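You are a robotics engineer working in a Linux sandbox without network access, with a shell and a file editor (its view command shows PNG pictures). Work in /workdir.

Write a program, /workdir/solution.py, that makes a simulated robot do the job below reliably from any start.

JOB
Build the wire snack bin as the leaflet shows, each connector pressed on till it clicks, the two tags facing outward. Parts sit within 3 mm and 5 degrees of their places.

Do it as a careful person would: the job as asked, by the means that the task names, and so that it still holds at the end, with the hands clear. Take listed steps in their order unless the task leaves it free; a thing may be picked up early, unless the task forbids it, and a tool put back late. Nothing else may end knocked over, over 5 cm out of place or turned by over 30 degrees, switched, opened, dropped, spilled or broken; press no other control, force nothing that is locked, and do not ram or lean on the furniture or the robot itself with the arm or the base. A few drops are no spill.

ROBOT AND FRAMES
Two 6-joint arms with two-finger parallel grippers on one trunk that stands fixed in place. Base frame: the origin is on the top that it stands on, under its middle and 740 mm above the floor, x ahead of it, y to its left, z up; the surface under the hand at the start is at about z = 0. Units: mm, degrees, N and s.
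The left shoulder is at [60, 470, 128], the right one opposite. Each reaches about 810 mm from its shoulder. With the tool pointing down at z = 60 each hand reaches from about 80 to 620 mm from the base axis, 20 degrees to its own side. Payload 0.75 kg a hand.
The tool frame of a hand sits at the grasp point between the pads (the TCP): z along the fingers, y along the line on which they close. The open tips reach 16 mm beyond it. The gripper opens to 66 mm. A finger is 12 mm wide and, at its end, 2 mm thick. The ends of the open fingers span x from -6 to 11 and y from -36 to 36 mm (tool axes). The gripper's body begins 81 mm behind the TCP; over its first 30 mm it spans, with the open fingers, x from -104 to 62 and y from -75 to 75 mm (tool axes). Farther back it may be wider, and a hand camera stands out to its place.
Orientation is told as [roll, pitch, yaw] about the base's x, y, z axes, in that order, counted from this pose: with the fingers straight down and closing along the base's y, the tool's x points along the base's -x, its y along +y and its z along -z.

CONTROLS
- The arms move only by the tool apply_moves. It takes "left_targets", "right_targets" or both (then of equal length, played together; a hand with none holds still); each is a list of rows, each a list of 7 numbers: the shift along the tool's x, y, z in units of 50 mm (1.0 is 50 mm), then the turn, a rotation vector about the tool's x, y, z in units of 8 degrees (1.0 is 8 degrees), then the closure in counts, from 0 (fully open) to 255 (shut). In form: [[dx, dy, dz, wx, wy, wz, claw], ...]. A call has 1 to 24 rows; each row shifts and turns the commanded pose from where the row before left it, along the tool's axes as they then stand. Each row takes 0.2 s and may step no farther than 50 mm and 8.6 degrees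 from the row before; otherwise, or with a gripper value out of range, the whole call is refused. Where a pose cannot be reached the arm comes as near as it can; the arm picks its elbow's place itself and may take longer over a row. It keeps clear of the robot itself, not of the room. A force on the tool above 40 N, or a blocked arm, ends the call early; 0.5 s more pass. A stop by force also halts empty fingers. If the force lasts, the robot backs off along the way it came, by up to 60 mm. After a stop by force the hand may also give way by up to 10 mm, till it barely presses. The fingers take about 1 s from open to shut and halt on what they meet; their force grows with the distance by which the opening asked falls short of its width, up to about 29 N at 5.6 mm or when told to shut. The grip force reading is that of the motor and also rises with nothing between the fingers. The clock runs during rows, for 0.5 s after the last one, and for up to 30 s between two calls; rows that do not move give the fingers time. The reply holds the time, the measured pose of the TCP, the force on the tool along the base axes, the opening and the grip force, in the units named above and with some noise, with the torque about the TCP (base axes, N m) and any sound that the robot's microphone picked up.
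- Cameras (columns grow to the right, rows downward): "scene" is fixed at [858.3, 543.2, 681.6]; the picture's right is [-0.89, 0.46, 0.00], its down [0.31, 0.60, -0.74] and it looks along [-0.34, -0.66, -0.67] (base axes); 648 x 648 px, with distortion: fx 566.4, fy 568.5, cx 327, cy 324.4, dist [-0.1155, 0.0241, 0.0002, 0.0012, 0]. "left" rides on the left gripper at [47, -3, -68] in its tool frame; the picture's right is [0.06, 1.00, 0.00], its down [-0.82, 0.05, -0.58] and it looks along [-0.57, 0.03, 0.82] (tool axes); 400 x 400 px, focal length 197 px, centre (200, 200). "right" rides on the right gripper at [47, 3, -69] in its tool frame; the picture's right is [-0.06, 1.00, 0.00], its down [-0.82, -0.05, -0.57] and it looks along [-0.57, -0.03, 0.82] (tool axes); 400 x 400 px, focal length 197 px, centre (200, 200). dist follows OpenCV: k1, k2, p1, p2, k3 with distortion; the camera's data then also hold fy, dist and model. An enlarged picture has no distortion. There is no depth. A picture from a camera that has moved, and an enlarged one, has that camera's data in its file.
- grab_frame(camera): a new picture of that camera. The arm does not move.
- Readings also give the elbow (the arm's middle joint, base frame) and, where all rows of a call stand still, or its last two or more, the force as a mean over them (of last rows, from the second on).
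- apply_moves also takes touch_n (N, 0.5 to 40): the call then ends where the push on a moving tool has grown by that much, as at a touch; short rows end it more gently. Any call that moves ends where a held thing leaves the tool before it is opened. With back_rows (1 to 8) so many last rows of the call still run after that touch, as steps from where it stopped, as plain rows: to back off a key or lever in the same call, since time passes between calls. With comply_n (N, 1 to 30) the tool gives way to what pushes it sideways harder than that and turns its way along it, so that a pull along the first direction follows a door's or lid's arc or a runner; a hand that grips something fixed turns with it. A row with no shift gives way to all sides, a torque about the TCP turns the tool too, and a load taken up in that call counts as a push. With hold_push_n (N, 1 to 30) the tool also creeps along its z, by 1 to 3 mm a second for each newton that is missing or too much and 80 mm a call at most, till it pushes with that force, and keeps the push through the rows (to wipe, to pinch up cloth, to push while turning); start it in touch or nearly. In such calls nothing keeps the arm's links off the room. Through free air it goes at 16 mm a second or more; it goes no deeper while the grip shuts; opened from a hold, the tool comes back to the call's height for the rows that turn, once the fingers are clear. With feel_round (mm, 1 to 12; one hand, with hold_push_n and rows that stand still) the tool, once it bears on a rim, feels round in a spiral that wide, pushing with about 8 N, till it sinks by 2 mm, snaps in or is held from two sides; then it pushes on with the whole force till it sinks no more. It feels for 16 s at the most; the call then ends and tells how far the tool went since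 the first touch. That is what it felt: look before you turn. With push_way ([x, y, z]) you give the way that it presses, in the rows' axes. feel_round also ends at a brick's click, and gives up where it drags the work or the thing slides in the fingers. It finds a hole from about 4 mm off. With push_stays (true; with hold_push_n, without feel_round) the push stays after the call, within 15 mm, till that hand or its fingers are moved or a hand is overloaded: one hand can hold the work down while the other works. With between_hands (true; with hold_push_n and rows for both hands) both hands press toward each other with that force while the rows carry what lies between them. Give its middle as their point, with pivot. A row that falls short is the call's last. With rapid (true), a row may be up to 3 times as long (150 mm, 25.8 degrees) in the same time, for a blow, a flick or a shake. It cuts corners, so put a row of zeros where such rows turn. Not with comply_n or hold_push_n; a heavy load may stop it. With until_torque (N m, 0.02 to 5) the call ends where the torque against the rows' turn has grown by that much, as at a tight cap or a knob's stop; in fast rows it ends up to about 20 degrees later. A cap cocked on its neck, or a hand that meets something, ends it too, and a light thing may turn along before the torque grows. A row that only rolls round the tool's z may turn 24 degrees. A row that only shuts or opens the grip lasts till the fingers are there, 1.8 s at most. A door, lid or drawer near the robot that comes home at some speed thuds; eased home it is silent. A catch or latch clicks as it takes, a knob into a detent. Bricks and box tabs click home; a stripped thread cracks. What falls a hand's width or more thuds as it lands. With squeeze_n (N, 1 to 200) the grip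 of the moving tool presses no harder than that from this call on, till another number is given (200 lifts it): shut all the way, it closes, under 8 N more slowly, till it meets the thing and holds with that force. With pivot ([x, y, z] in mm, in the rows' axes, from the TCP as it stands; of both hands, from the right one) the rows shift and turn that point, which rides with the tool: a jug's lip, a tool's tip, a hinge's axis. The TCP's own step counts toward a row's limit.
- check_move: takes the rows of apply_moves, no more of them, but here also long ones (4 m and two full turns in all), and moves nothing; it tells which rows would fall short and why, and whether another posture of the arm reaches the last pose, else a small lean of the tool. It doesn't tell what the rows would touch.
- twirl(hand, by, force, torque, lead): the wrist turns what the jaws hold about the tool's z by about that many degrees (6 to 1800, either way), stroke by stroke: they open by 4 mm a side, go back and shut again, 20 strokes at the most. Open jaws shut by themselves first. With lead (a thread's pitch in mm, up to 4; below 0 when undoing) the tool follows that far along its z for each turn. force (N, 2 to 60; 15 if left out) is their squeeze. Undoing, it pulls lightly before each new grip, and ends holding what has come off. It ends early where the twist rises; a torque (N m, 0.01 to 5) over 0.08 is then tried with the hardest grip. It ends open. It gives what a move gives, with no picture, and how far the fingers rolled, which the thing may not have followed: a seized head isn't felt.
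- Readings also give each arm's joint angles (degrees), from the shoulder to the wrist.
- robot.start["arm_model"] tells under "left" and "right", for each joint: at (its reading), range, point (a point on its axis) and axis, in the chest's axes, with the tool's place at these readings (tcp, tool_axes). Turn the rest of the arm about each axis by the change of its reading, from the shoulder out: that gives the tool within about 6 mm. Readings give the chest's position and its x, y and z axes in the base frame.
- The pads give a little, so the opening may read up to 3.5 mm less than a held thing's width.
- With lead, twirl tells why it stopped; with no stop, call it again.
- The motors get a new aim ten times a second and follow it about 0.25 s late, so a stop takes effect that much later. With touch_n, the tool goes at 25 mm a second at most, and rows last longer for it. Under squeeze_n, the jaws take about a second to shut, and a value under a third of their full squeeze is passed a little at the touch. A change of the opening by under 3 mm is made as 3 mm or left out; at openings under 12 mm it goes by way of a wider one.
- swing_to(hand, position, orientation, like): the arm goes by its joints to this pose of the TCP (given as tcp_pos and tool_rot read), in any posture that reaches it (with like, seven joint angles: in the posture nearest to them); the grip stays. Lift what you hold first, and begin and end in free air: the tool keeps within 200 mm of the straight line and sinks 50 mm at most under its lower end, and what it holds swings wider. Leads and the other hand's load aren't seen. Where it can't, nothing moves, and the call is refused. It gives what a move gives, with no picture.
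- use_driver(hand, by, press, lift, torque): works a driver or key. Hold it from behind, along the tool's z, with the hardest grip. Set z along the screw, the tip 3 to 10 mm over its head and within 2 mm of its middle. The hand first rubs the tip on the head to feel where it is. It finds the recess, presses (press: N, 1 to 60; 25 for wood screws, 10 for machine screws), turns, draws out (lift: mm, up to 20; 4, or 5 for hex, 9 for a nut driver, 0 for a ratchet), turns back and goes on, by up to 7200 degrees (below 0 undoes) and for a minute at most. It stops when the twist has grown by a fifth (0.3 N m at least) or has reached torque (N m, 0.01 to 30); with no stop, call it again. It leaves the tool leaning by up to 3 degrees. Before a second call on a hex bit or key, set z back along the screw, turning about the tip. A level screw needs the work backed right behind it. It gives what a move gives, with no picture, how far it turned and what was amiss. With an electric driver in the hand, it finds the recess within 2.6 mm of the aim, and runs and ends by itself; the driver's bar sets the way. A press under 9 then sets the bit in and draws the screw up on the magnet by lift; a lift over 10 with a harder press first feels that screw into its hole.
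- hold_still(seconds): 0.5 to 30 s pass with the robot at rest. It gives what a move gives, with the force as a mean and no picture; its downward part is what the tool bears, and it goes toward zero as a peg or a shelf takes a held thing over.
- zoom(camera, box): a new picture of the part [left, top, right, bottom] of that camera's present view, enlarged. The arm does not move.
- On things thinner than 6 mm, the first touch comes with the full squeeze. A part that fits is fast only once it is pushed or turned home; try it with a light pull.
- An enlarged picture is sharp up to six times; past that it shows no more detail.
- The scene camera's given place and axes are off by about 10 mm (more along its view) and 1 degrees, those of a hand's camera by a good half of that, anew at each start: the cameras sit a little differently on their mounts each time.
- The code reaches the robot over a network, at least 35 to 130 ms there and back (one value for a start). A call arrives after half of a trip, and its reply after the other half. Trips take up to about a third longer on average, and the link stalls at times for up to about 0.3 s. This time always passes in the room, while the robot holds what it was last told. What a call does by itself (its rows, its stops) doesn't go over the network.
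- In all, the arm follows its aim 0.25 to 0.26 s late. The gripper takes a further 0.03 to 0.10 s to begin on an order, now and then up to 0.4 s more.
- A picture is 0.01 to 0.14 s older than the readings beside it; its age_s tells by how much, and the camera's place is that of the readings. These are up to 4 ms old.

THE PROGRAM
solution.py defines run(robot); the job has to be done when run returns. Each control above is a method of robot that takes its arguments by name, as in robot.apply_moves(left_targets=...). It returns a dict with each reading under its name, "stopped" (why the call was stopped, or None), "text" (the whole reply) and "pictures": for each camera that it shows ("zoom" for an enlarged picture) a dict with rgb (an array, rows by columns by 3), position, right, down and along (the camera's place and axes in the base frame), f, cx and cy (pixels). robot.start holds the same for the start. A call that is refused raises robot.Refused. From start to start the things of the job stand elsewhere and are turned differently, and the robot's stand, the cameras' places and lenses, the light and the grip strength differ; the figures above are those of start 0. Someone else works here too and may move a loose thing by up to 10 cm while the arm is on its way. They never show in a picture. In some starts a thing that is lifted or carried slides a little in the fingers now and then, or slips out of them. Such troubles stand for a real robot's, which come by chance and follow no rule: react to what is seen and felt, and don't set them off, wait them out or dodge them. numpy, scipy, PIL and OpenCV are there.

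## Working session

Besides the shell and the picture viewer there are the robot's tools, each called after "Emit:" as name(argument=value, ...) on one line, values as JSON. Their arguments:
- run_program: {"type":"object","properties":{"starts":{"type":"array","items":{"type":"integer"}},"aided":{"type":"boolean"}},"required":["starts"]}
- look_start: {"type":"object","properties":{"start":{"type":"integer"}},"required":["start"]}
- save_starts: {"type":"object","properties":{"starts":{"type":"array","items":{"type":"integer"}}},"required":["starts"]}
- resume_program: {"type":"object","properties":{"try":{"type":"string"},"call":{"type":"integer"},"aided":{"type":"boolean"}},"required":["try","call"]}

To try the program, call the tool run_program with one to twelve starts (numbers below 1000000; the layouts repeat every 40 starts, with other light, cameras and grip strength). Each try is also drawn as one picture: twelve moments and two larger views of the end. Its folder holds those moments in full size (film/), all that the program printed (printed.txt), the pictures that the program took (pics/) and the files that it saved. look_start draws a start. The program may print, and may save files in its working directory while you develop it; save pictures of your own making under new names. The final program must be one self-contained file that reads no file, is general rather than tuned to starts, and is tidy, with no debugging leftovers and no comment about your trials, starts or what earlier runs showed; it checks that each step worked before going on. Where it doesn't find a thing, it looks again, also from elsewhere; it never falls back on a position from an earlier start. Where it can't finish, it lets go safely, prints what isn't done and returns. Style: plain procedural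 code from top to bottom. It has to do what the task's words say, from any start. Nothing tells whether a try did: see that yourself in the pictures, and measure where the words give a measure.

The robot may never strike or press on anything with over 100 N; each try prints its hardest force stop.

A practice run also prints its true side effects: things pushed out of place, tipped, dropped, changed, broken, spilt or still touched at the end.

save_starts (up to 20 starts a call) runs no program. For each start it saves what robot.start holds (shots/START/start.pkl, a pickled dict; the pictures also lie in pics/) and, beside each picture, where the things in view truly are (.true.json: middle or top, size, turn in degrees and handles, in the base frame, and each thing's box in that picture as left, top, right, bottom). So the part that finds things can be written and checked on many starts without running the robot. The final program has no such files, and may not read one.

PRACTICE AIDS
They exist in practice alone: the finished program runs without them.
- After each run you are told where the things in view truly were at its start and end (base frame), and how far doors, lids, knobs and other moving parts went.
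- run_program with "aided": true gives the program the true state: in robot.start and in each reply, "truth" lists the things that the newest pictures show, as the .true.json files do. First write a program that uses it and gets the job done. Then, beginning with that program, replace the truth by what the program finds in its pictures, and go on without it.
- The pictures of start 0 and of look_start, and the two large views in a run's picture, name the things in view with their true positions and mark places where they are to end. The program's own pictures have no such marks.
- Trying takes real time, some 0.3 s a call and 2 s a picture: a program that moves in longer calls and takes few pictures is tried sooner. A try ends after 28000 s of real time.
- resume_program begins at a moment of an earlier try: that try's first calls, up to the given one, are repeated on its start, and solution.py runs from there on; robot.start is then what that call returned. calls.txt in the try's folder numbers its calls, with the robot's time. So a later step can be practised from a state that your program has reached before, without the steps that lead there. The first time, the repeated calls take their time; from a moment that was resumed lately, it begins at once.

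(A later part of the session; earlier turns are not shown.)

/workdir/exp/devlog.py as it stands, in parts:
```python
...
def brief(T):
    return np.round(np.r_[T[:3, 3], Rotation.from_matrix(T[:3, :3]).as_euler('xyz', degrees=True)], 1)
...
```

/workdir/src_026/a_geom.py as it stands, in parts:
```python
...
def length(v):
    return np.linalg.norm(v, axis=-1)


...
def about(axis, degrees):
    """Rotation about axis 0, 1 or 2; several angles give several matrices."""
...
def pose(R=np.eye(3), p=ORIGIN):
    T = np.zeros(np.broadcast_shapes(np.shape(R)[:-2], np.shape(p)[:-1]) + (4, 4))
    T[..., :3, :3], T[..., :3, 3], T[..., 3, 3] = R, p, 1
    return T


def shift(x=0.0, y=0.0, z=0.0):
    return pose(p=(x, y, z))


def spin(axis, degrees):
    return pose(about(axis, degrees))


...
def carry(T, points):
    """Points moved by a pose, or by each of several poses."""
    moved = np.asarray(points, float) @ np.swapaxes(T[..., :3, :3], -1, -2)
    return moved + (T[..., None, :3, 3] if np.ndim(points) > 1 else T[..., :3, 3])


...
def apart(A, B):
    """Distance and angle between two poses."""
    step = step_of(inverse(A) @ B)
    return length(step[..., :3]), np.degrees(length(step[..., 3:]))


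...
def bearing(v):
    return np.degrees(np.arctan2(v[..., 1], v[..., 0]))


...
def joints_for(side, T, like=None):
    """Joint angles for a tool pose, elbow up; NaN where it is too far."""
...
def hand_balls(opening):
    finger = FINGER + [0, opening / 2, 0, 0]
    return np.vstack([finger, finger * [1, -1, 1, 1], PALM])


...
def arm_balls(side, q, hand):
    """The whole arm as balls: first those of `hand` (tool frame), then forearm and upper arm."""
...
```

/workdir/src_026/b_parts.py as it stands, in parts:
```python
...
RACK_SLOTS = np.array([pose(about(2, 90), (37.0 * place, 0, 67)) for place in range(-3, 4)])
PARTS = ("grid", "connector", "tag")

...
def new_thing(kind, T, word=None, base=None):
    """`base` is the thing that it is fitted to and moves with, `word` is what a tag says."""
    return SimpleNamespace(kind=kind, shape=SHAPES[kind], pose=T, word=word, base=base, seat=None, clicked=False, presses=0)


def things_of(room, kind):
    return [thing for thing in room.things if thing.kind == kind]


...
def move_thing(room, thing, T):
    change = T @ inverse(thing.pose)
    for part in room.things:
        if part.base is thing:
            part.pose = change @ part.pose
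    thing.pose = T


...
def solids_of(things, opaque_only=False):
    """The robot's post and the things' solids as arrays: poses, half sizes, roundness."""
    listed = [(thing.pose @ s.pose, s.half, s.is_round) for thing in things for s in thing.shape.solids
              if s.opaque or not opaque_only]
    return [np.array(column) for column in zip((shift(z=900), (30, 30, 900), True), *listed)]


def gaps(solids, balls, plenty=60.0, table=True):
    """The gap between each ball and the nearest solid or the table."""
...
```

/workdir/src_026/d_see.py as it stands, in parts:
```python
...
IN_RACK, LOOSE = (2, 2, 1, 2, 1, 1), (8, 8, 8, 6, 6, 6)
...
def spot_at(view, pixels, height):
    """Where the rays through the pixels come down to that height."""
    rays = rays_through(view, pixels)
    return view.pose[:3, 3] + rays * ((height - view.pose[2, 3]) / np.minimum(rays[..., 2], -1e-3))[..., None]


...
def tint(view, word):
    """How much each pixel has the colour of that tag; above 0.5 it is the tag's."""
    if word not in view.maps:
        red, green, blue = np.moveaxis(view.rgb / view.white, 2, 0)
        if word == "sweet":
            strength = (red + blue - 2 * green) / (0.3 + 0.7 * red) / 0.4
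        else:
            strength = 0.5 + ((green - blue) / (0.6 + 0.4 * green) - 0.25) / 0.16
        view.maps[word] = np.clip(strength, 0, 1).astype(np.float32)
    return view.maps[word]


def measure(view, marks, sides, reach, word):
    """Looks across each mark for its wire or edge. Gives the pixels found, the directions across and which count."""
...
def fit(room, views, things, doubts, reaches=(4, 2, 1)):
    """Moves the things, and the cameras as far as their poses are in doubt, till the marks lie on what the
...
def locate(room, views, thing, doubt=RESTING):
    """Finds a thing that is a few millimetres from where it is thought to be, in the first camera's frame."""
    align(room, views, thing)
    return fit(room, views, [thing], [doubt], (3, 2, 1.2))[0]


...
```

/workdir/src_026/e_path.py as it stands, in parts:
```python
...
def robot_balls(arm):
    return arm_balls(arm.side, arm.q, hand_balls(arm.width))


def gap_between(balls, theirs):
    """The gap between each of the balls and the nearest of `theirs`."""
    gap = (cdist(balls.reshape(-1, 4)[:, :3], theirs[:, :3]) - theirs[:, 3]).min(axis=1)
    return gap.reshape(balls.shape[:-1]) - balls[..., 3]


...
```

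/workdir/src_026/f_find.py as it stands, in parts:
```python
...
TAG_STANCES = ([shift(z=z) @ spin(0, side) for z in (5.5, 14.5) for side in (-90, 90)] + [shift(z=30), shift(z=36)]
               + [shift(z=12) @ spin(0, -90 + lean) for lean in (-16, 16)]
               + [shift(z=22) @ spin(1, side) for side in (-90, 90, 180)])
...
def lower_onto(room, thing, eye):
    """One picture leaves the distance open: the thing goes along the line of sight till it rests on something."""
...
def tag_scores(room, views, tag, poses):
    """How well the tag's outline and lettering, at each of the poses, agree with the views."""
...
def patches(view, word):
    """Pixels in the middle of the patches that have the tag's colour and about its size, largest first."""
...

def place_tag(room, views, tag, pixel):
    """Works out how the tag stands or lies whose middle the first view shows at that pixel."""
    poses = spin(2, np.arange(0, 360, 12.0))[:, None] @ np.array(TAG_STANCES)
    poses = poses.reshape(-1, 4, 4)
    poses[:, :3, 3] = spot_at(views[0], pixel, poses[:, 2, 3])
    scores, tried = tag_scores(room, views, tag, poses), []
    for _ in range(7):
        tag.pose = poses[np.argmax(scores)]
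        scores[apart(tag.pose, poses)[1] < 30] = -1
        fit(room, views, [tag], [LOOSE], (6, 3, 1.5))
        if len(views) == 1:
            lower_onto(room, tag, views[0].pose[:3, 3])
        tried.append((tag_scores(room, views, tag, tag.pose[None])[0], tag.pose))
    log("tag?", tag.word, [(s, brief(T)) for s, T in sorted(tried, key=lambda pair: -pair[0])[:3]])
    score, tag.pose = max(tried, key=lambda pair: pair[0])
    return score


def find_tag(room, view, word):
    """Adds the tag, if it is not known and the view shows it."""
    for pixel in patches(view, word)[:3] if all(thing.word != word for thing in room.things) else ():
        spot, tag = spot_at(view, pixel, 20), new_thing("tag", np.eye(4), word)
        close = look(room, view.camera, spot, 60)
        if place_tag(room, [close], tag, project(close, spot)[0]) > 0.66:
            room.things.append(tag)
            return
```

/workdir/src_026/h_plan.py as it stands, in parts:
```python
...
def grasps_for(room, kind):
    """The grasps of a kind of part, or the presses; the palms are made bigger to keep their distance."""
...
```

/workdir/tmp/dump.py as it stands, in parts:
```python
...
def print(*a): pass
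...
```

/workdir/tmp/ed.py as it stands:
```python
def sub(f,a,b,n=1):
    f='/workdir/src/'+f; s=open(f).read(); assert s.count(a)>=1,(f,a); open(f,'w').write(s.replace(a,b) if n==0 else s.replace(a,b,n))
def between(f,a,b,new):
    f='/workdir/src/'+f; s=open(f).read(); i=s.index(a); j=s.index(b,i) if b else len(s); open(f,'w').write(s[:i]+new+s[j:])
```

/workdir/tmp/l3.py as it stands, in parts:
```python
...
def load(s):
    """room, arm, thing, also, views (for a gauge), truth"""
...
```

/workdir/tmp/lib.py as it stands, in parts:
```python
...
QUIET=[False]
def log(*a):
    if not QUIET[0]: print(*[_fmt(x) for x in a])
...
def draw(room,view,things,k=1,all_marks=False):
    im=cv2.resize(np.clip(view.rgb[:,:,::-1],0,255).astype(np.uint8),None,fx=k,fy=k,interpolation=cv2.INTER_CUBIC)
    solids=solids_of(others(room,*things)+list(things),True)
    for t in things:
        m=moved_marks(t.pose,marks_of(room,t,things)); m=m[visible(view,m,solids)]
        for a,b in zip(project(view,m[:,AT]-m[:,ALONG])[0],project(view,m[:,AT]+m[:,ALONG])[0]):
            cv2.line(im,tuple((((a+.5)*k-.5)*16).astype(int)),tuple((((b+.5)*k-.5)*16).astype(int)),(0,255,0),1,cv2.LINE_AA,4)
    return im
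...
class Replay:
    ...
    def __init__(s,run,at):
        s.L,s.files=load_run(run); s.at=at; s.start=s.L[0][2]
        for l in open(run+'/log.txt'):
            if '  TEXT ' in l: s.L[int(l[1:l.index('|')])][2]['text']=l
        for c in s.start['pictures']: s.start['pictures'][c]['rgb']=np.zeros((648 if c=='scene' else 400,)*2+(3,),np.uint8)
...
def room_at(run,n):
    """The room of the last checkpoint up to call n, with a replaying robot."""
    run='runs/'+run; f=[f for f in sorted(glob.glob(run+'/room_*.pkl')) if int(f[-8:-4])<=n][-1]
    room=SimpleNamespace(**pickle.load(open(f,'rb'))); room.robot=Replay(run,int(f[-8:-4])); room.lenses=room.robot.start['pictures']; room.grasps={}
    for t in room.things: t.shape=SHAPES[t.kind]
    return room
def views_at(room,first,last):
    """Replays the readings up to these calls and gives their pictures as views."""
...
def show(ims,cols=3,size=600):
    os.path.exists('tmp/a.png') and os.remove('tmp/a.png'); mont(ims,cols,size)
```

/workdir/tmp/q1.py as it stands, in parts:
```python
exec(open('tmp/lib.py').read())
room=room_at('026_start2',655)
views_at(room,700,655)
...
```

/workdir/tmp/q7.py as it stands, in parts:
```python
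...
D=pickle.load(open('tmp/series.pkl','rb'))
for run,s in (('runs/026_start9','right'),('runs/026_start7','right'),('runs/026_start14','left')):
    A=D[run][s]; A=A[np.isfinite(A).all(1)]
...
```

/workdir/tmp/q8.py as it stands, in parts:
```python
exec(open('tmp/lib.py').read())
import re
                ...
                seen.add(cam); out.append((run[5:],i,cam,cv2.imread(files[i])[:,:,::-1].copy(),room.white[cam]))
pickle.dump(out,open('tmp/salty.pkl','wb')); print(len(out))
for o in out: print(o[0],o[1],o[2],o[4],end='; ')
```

View /workdir/tmp/a.png

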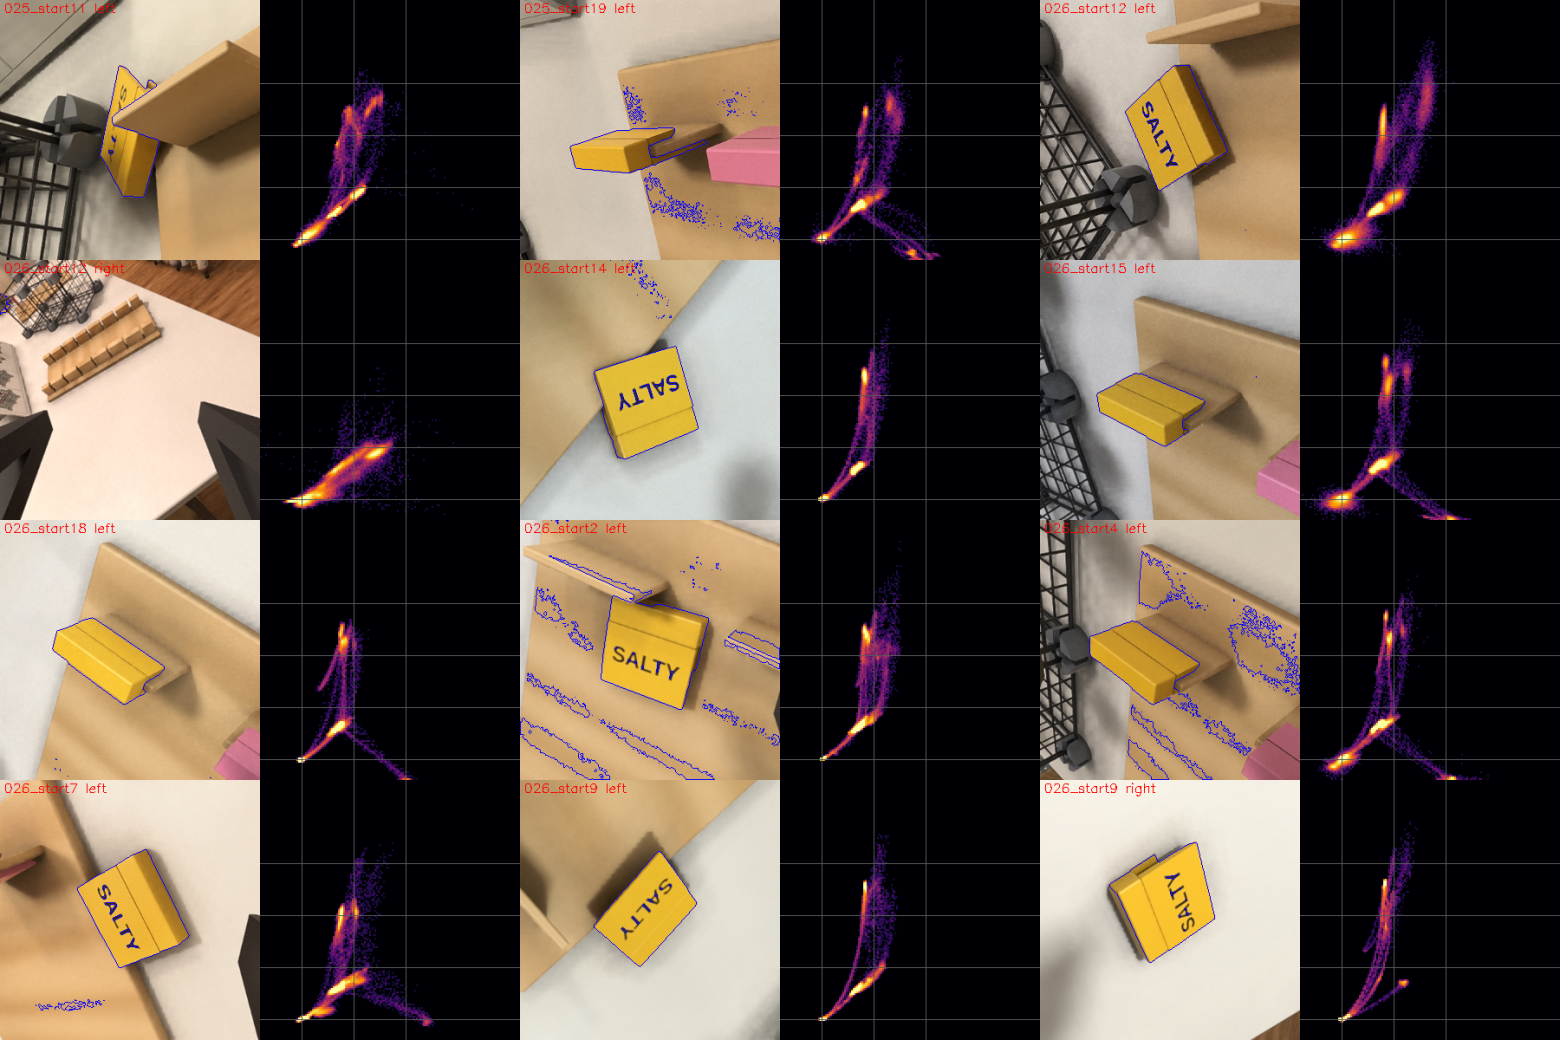

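```bash
cd /workdir; cat tmp/ed.py; python3 - <<'E'
exec(open('tmp/ed.py').read())
sub('d_see',"""            strength = 0.5 + ((green - blue) / (0.6 + 0.4 * green) - 0.25) / 0.16
""","""            strength = 0.5 + (np.log((green + 0.03) / (blue + 0.03)) - 1.3 * np.abs(np.log((red + 0.03) / (green + 0.03))) - 0.31) / 0.36
""")
E
cat > tmp/q9.py <<'E'
exec(open('tmp/lib.py').read())
out=[o for o in pickle.load(open('tmp/salty.pkl','rb')) if not o[0].startswith('019')]
pick=[o for o in out if o[2]!='scene' and o[1]!=1194][:10]+[o for o in out if o[2]=='scene' and o[0][:3]=='026']
for run,calls in (('026_start9',(1344,1345,1346)),('026_start2',(1371,1372,1373))):
    room=room_at(run,10**6); L,files=room.robot.L,room.robot.files
    pick+=[(run,i,L[i][1]['camera'],cv2.imread(files[i])[:,:,::-1].copy(),room.white[L[i][1]['camera']]) for i in calls]
ims=[]
for run,i,cam,rgb,white in pick:
    v=SimpleNamespace(rgb=cv2.GaussianBlur(rgb.astype(np.float32),(0,0),0.7),white=white,maps={})
    im=cv2.resize(rgb[:,:,::-1],(260,260)); cv2.putText(im,f'{run} {cam}',(4,14),0,0.5,(0,0,255),1)
    for w,col in (('salty',(255,0,0)),('sweet',(0,160,0))):
        c=cv2.findContours((cv2.resize(tint(v,w),(260,260))>.5).astype(np.uint8),1,1)[0]; cv2.drawContours(im,c,-1,col)
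    ims+= [im]
show(ims,6,260)
E
python3 tmp/q9.py
```

```text
def sub(f,a,b,n=1):
    f='/workdir/src/'+f; s=open(f).read(); assert s.count(a)>=1,(f,a); open(f,'w').write(s.replace(a,b) if n==0 else s.replace(a,b,n))
def between(f,a,b,new):
    f='/workdir/src/'+f; s=open(f).read(); i=s.index(a); j=s.index(b,i) if b else len(s); open(f,'w').write(s[:i]+new+s[j:])Traceback (most recent call last):
  File "<stdin>", line 2, in <module>
  File "<string>", line 2, in sub
FileNotFoundError: [Errno 2] No such file or directory: '/workdir/src/d_see'
```

View /workdir/tmp/a.png

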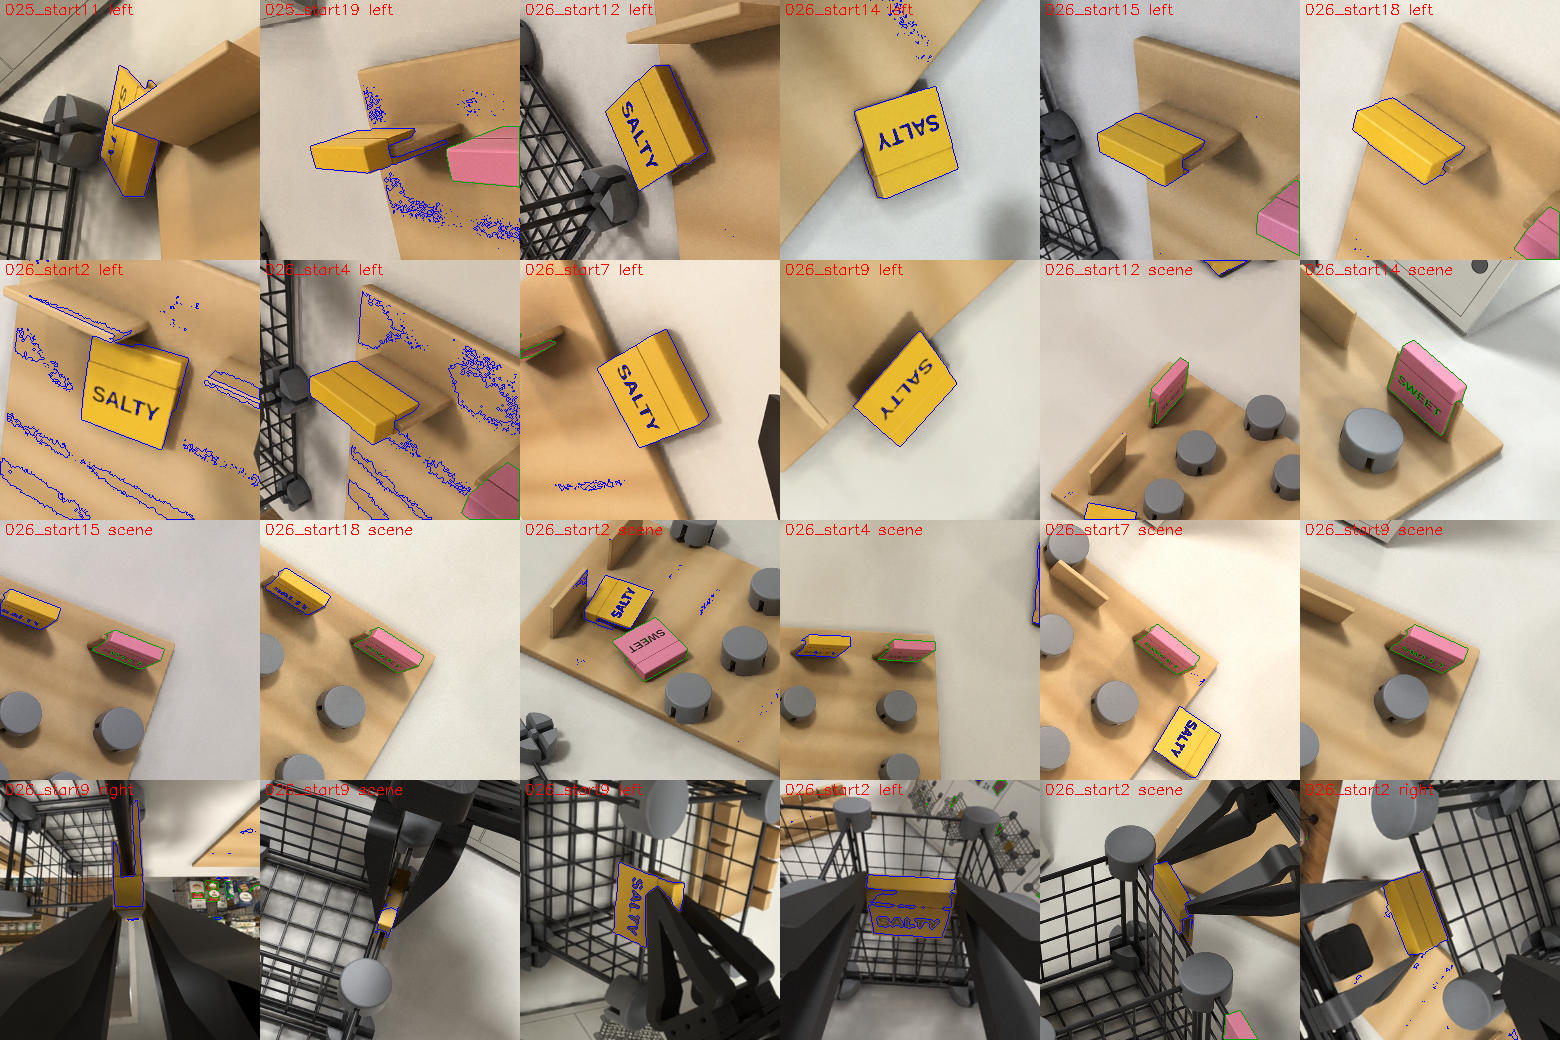

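```bash
cd /workdir; python3 - <<'E'
exec(open('tmp/ed.py').read())
between('d_see.py',"def tint(","def measure(",'''def tint(view, word):
    """How much each pixel has the colour of that tag, in light or shade; above 0.5 it is the tag's."""
    if word not in view.maps:
        red, green, blue = np.moveaxis(np.log(view.rgb / view.white + 0.03), 2, 0)
        if word == "sweet":
            strength = np.minimum(red - green, 0.8 * (red - green) + 1.3 * (blue - green)) - 0.2
        else:
            strength = green - blue - 1.3 * np.abs(red - green) - 0.31
        view.maps[word] = np.clip(0.5 + strength / 0.36, 0, 1).astype(np.float32)
    return view.maps[word]


''')
E
python3 tmp/q9.py
```

```text
(no output)
```

View /workdir/tmp/a.png

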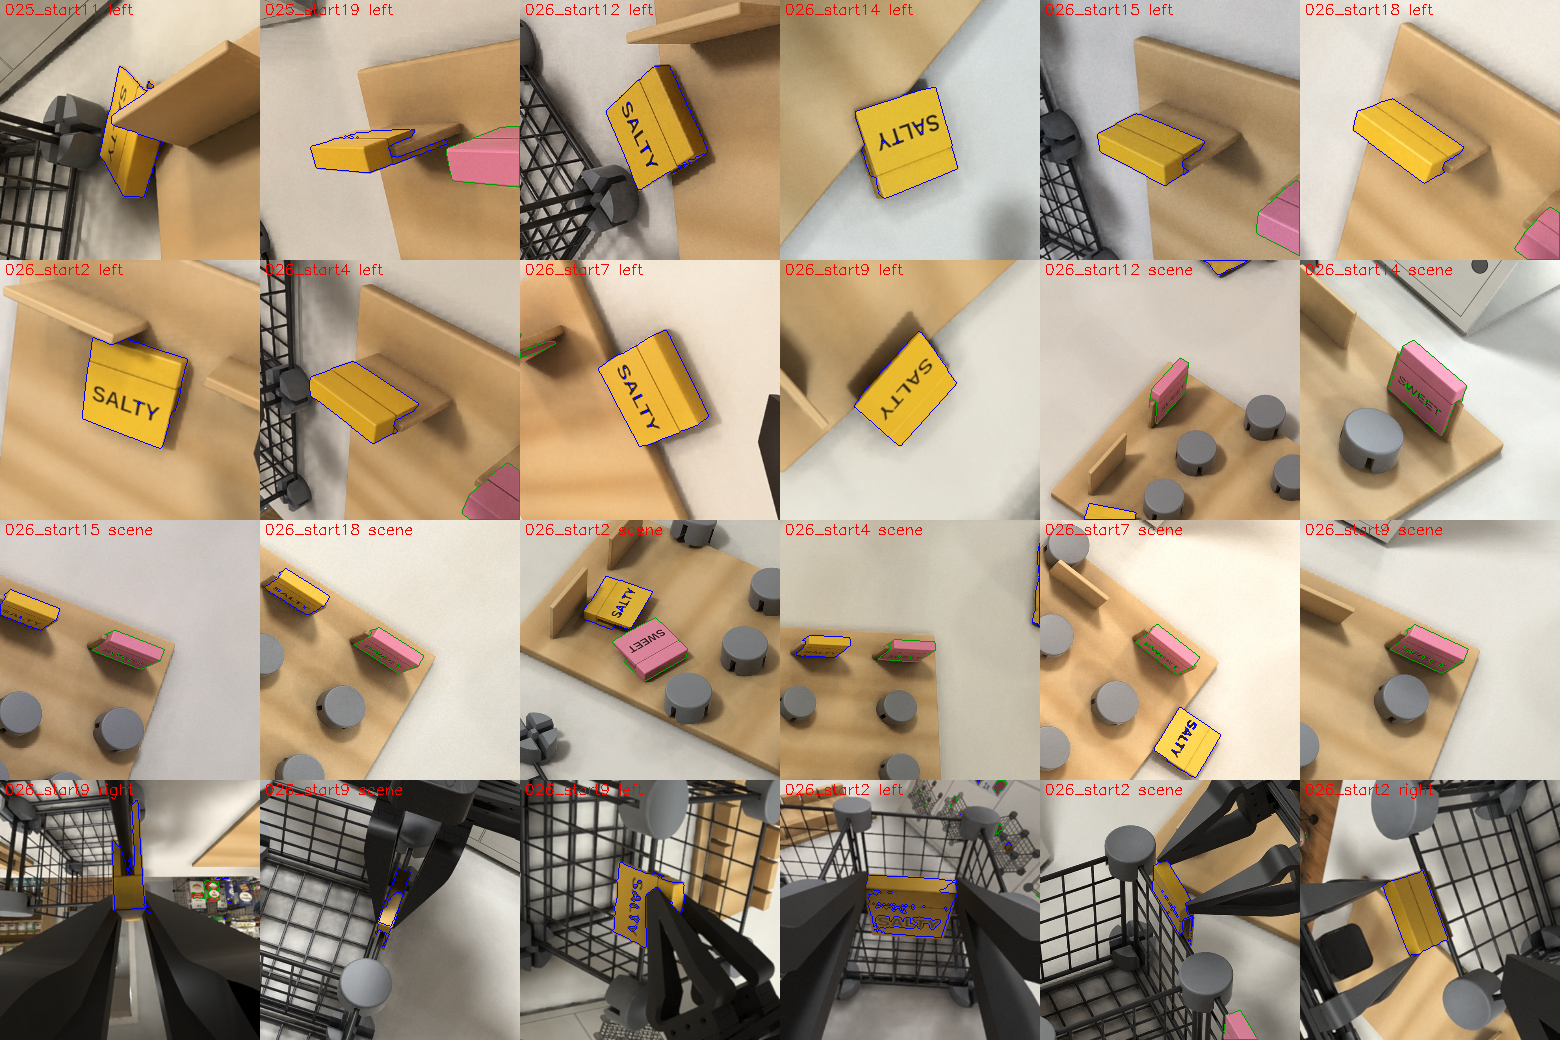

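```bash
cd /workdir; cat >> tmp/q9.py <<'E'
for run,i,cam,rgb,white in pick:
    r,g,b=np.moveaxis(np.log(cv2.GaussianBlur(rgb.astype(np.float32),(0,0),0.7)/white+0.03),2,0)
    s=(g-b-1.3*np.abs(r-g)); h=np.histogram(s,np.arange(0.075,0.62,0.04))[0]
    print(f'{run:12s}{cam:6s}',' '.join(f'{x*1000/s.size:5.1f}' for x in h))
print(' '*18,' '.join(f'{x:5.2f}' for x in np.arange(0.095,0.6,0.04)))
E
python3 tmp/q9.py
```

```text
025_start11 left   117.3   8.3   1.4   1.2   0.9   1.2   1.2   1.0   1.1   1.3   1.8   1.9   2.4
025_start19 left   248.0  19.9   1.5   1.0   0.9   1.6   4.3   3.8   2.1   1.7   1.5   0.9   1.3
026_start12 left   115.0   6.0   1.3   0.9   0.9   1.1   1.0   0.9   1.1   1.3   1.8   2.7   3.5
026_start14 left   163.0   2.0   0.9   0.9   1.1   1.1   1.0   1.1   0.9   1.3   1.6   1.5   2.0
026_start15 left   242.7  23.8   1.0   0.7   0.5   0.7   0.5   0.4   0.7   0.5   0.5   0.5   0.7
026_start18 left   254.1   2.7   1.0   0.8   0.7   0.7   0.6   0.6   0.6   0.6   0.5   0.8   1.8
026_start2  left   472.2   9.4   1.6   1.4   1.1   1.0   1.0   1.1   1.4   1.3   1.7   2.2   2.8
026_start4  left   308.6  14.9   0.8   0.7   0.5   0.5   0.5   0.4   0.6   0.5   0.5   0.5   0.6
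026_start7  left   170.4   1.5   1.0   0.8   0.9   0.7   0.9   0.8   1.0   1.1   2.1   2.6   3.2
026_start9  left   105.8   3.3   0.8   0.7   0.6   0.5   0.5   0.6   0.6   0.6   0.7   0.9   0.9
026_start12 scene  110.4   0.7   0.3   0.2   0.2   0.3   0.2   0.3   0.3   0.6   1.4   2.5   0.7
026_start14 scene   28.8   0.5   0.0   0.0   0.0   0.0   0.0   0.0   0.0   0.0   0.0   0.0   0.0
026_start15 scene   84.1   1.2   0.3   0.3   0.3   0.3   0.4   0.5   0.5   0.4   0.6   0.8   1.0
026_start18 scene   30.5   1.1   0.4   0.4   0.4   0.4   0.5   0.5   0.5   0.5   0.6   0.9   2.9
026_start2  scene  187.4   5.3   1.2   0.6   0.4   0.3   0.4   0.4   0.4   0.7   1.1   1.0   1.1
026_start4  scene   72.6   1.2   0.5   0.5   0.4   0.4   0.4   0.5   0.6   0.6   0.8   1.6   2.1
026_start7  scene   47.1   1.2   0.5   0.4   0.3   0.4   0.4   0.4   0.6   0.8   1.2   1.2   1.4
026_start9  scene   54.2   2.2   0.0   0.0   0.0   0.0   0.0   0.0   0.0   0.0   0.0   0.0   0.0
026_start9  right   35.3   5.5   3.3   2.9   2.2   1.8   1.2   1.2   1.0   1.1   1.1   1.5   3.2
026_start9  scene    3.6   1.3   1.5   1.9   2.7   1.6   0.8   0.6   0.7   0.9   1.1   1.2   1.0
026_start9  left    41.7   4.3   1.8   1.2   1.5   1.6   1.6   2.1   2.1   2.1   2.4   2.7   6.9
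026_start2  left    10.5   2.9   2.2   2.4   3.2   6.6  19.1  16.6   7.5   2.5   2.3   2.9   2.9
026_start2  scene   45.3   1.8   0.7   0.8   1.1   1.6   4.0   3.6   2.0   1.4   1.0   0.7   0.9
026_start2  right   44.8   1.4   0.8   0.6   0.6   0.6   0.5   0.5   0.5   0.5   0.7   2.0   8.4
                    0.10  0.14  0.18  0.22  0.26  0.30  0.34  0.38  0.42  0.46  0.50  0.54  0.58
```

```bash
cd /workdir; python3 - <<'E'
exec(open('tmp/ed.py').read())
sub('d_see.py',"np.abs(red - green) - 0.31","np.abs(red - green) - 0.24")
sub('d_see.py',"strength / 0.36","strength / 0.24")
E
cat > tmp/t7.py <<'E'
exec(open('tmp/lib.py').read())
import re
QUIET[0]=True
rec=[]
def log(*a):
    if a[0]=='tag?': rec.append(a[2])
for run in sys.argv[1:]:
  for run in sorted(glob.glob('runs/'+run)):
    done=set()
    for l in open(run+'/log.txt'):
        if 'inspected tag' in l: word_call=int(l[1:l.index('|')])
        elif 'tag? ' in l: word=l.split()[2]; continue
        else: continue
        n=word_call; room=room_at(run[5:],n-2); views=views_at(room,n-1,n)
        tr=[t for t in room.robot.L[n][2].get('truth',[])+room.robot.L[n-1][2].get('truth',[]) if word in t['name']]
        key=(word,tuple(np.round(np.array(tr[0]['centre'])/5))) if tr else n
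        if key in done: continue
        done.add(key)
        room.things=[t for t in room.things if t.word!=word]
        tag=new_thing('tag',np.eye(4),word); P=patches(views[0],word)
        if not len(P): print(run,n,'no patch'); continue
        s=place_tag(room,views,tag,P[0])
        other=[x for x,T in rec[-1][1:] if np.abs((T-rec[-1][0][1]+180)%360-180)[3:].max()>25]
        print(run[5:],n,word,'%.2f'%s,'next %.2f'%(other[0] if other else 0),*( (tag.pose[:3,3]-tr[0]['centre'],'yaw %.0f/%.0f tilt %.0f/%.0f'%(bearing(tag.pose[:3,0]),tr[0]['yaw'],np.degrees(np.arccos(tag.pose[2,2])),tr[0]['tilt'])) if tr else ()))
E
python3 tmp/t7.py '025_*' '026_*'
```

```text
026_start12 1078 salty 0.94 next 0.87 [ 3.  -2.4 -0.4] yaw 25/25 tilt 90/90
026_start14 1315 salty 1.02 next 0.96 [5.1 4.2 0.8] yaw 151/151 tilt 94/91
026_start14 1419 sweet 0.79 next 0.62 [ 7.3 -0.3 -3.2] yaw 89/90 tilt 2/0
026_start15 1020 salty 0.71 next 0.67 [ 5.2 -2.8 -3.5] yaw -80/90 tilt 7/0
026_start15 1073 sweet 0.70 next 0.67 [ 2.9 -6.2 -1.7] yaw 81/90 tilt 10/0
026_start18 1093 salty 1.03 next 0.93 [ 4.4 -3.9 -2.3] yaw 90/90 tilt 0/0
026_start18 1155 sweet 1.03 next 0.77 [ 5.5 -4.3 -2.7] yaw 89/90 tilt 0/0
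026_start2 1167 sweet 1.06 next 0.90 [-0.1  1.7  0.1] yaw -111/-112 tilt 90/90
026_start2 1274 salty 1.03 next 0.93 [0.3 1.9 0.6] yaw 97/96 tilt 91/90
026_start2 1588 salty 1.04 next 0.88 [ 1.8  1.5 -3.6] yaw 101/100 tilt 90/90
026_start4 955 salty 0.93 next 0.59 [ 4.9 -3.2 -1. ] yaw 89/90 tilt 1/0
026_start7 1043 salty 1.03 next 0.97 [ 1.6  1.  -0.3] yaw 6/6 tilt 91/92
026_start7 1116 sweet 0.71 next 0.56 [ 6.5 -0.2 -6.1] yaw 97/90 tilt 6/0
026_start9 1198 salty 0.95 next 0.94 [1.3 0.8 1.2] yaw -172/-172 tilt 110/107
026_start9 1243 salty 1.03 next 0.94 [-0.7  3.8 -2.7] yaw -78/-78 tilt 91/90
026_start9 1400 salty 1.03 next 0.83 [ 7.3  3.9 -9.6] yaw -167/-167 tilt 91/90
```

```bash
cd /workdir; cat > tmp/t8.py <<'E'
exec(open('tmp/lib.py').read())
ims=[]
for run,n,word in (('026_start15',1020,'salty'),('026_start15',1073,'sweet'),('026_start7',1116,'sweet'),('026_start14',1419,'sweet')):
    room=room_at(run,n-2); views=views_at(room,n-1,n)
    room.things=[t for t in room.things if t.word!=word]
    tag=new_thing('tag',np.eye(4),word); s=place_tag(room,views,tag,patches(views[0],word)[0])
    ims+=[draw(room,v,[tag]+things_of(room,'board')) for v in views]
show(ims,4,380)
E
python3 tmp/t8.py | cut -c1-250
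```

```text
tag? salty [[0.71, [380.2, 312.2, 32.5, 4.2, 6.0, -80.4]], [0.67, [380.3, 307.1, 30.5, 0.6, -2.1, 91.2]], [0.65, [379.4, 308.4, 32.3, 1.4, -1.2, 85.6]]]
tag? sweet [[0.7, [376.9, 398.8, 34.3, -4.2, 9.2, 80.6]], [0.67, [381.6, 404.6, 33.6, 0.3, -0.1, 112.0]], [0.64, [379.8, 406.0, 29.7, -4.4, 4.1, -85.0]]]
tag? sweet [[0.71, [381.5, 354.8, 29.9, 0.1, -5.8, 96.6]], [0.66, [382.8, 355.1, 33.6, 0.8, 0.6, 72.3]], [0.56, [395.3, 337.9, 19.9, -3.4, -6.4, -129.8]]]
tag? sweet [[0.79, [432.3, 250.7, 32.8, -0.5, 2.0, 89.2]], [0.62, [429.7, 253.6, 35.0, -0.3, -0.5, -89.2]], [0.59, [435.8, 256.6, 39.1, -1.8, -0.2, -69.0]]]
```

View /workdir/tmp/a.png

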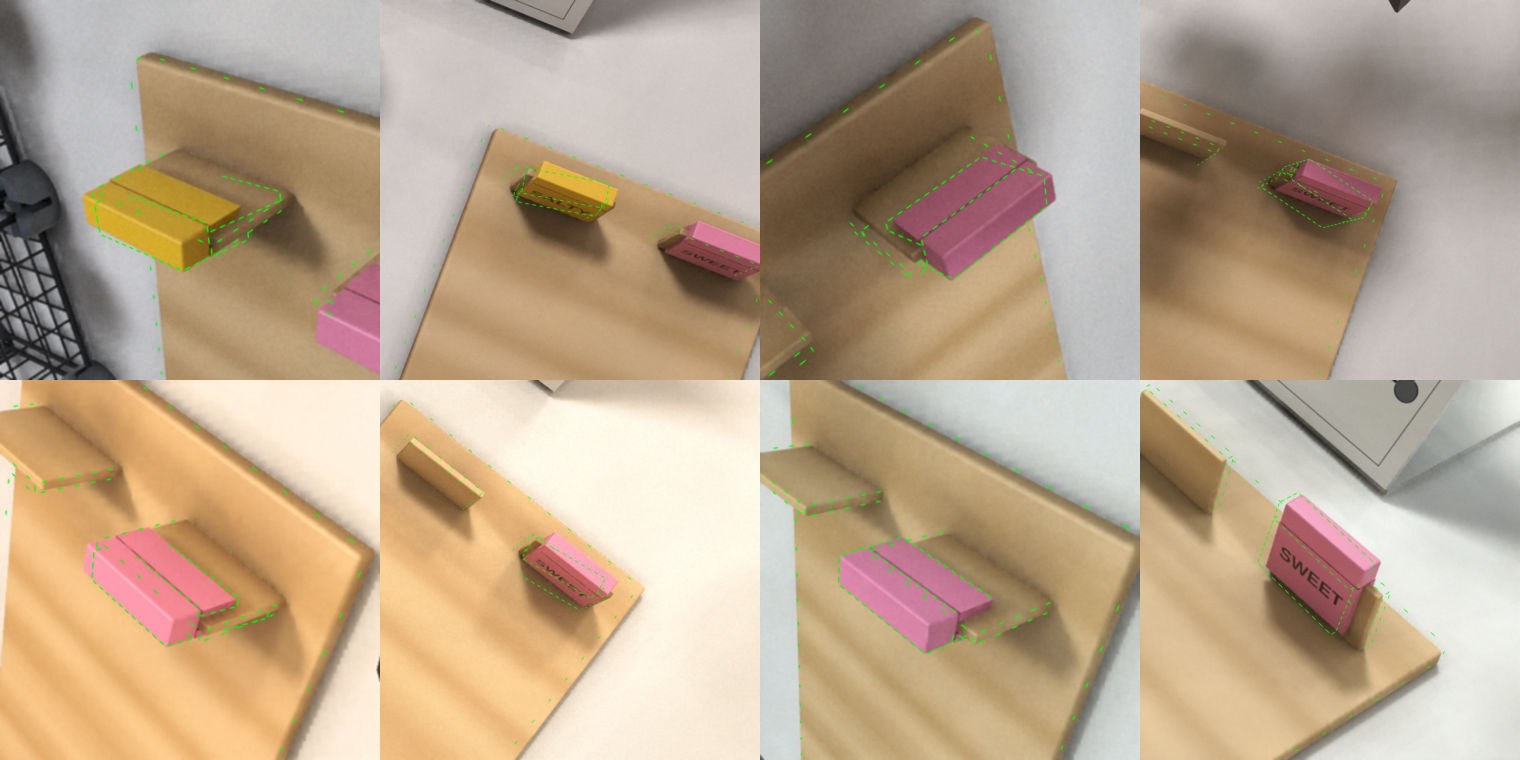

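```bash
cd /workdir; python3 - <<'E'
exec(open('tmp/ed.py').read())
sub('b_parts.py','''PARTS = (''','''HOOKS = np.array([pose(about(2, way), (-98, y, 36)) for y in (-45, 45) for way in (-90, 90)])  # tags on the board's fins
PARTS = (''')
between('f_find.py',"def place_tag(","def find_tag(",'''def match_views(room, views, thing):
    """Brings the views into line with each other on a big thing, if they show it well."""
    known = thing.pose
    shown, share = locate(room, views, thing, (6, 6, 6, 0.5, 0.5, 1.5))
    log("  match", thing.kind, shown, share, thing.pose[:3, 3] - known[:3, 3])
    if shown > 25 and share > 0.45:
        for view in views:
            view.taken_at = view.pose
    else:
        move_thing(room, thing, known)


def place_tag(room, views, tag, pixel):
    """Works out how the tag hangs, stands or lies whose middle the first view shows at that pixel."""
    board = things_of(room, "board")[0]
    hooks = HOOKS[length(carry(board.pose, HOOKS[:, :3, 3]) - spot_at(views[0], pixel, 40)) < 30]
    if len(hooks):
        match_views(room, views, board)
    poses = (spin(2, np.arange(0, 360, 12.0))[:, None] @ np.array(TAG_STANCES)).reshape(-1, 4, 4)
    poses[:, :3, 3] = spot_at(views[0], pixel, poses[:, 2, 3])
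    starts, scores = [(board.pose @ hook, IN_RACK) for hook in hooks], tag_scores(room, views, tag, poses)
    for _ in range(7):
        starts.append((poses[np.argmax(scores)], LOOSE))
        scores[apart(starts[-1][0], poses)[1] < 30] = -1
    tried = []
    for tag.pose, doubt in starts:
        for view in views:
            view.pose = view.taken_at
        fit(room, views, [tag], [doubt], (6, 3, 1.5) if doubt is LOOSE else (3, 1.5))
        if len(views) == 1 and doubt is LOOSE:
            lower_onto(room, tag, views[0].pose[:3, 3])
        tried.append((tag_scores(room, views, tag, tag.pose[None])[0] + 0.05 * (doubt is IN_RACK), tag.pose))
    log("tag?", tag.word, [(s, brief(T)) for s, T in sorted(tried, key=lambda pair: -pair[0])[:3]])
    score, tag.pose = max(tried, key=lambda pair: pair[0])
    return score


''')
E
sed -i "s/    if a\[0\]=='tag?': rec.append(a\[2\])/    if a[0]=='tag?': rec.append(a[2])\n    if 'match' in a[0]: print(*[_fmt(x) for x in a])/" tmp/t7.py; python3 tmp/t7.py '026_*'
```

```text
026_start12 1078 salty 0.94 next 0.87 [ 3.  -2.5 -0.5] yaw 25/25 tilt 90/90
026_start14 1315 salty 1.02 next 0.96 [5.1 4.2 0.8] yaw 151/151 tilt 94/91
  match board 142 0.59 [-0.1, 1.9, 3.2]
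026_start14 1419 sweet 1.05 next 0.81 [ 5.4  1.9 -1.1] yaw 91/90 tilt 0/0
  match board 128 0.48 [-2.5, 4.9, 3.1]
026_start15 1020 salty 1.06 next 0.81 [ 1.9 -4.6 -1.2] yaw 90/90 tilt 1/0
  match board 122 0.59 [-2.0, 2.3, -0.4]
026_start15 1073 sweet 1.06 next 0.79 [ 3.9 -1.4 -2.9] yaw 90/90 tilt 1/0
  match board 131 0.53 [-0.5, -4.4, -5.0]
026_start18 1093 salty 1.07 next 0.00 [ 4.2 -3.7 -1.8] yaw 90/90 tilt 0/0
  match board 132 0.62 [-4.3, -1.1, 2.8]
026_start18 1155 sweet 1.06 next 0.80 [ 4.5 -3.6 -1.2] yaw 90/90 tilt 0/0
026_start2 1167 sweet 1.06 next 0.91 [-0.1  1.6  0.1] yaw -111/-112 tilt 90/90
026_start2 1274 salty 1.03 next 0.92 [0.3 1.9 0.6] yaw 97/96 tilt 91/90
026_start2 1588 salty 1.04 next 0.92 [ 1.8  1.5 -3.6] yaw 101/100 tilt 90/90
  match board 132 0.63 [0.2, -1.2, -1.7]
026_start4 955 salty 1.07 next 0.00 [ 5.1 -3.5 -1.4] yaw 89/90 tilt 1/0
026_start7 1043 salty 1.03 next 0.97 [ 1.6  1.  -0.3] yaw 6/6 tilt 91/92
  match board 142 0.61 [2.2, -1.3, -3.8]
026_start7 1116 sweet 1.07 next 0.91 [ 6.5 -3.3 -5.8] yaw 90/90 tilt 0/0
026_start9 1198 salty 0.95 next 0.90 [1.3 0.8 1.2] yaw -172/-172 tilt 110/107
026_start9 1243 salty 1.03 next 0.94 [-0.7  3.8 -2.7] yaw -78/-78 tilt 91/90
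026_start9 1400 salty 1.03 next 0.95 [ 7.3  3.9 -9.6] yaw -167/-167 tilt 91/90
```

```bash
cd /workdir; ls runs/026_start2 | grep -v room_; cat > tmp/q3.py <<'E'
exec(open('tmp/lib.py').read())
room=room_at('026_start12',1099); G=grasps_for(room,'tag'); tag=room.arms['left'].held
for back in (0,20,45):
    q=joints_for('right',tag.pose@G.pose[103]@shift(z=-back)); b=arm_balls('right',q,hand_balls(66)); g=gap_between(b,robot_balls(room.arms['left']))
    print(back,q,g.min(),g.argmin(),len(b),b[g.argmin()],gaps(solids_of(room.things),b).min())
print(G.swap[85,103])
E
python3 tmp/q3.py
```

```text
calls.txt
film
film.png
log.pkl
log.txt
pics
printed.txt
solution.py
0 [48.5  4.1 85.2 -0.6 40.2 86.7] -5.421388799167467 121 137 [331.8 -88.6 352.7  16. ] 11.143999999999975
20 [48.5  1.2 86.4 -0.6 41.9 86.7] -18.59101387849381 121 137 [ 321.5 -100.   365.4   16. ] 12.86365613613418
45 [48.6 -2.3 87.6 -0.6 44.3 86.7] -20.160438797222685 121 137 [ 308.6 -114.4  381.3   16. ] 30.181285197277152
1.4236855552789647
```

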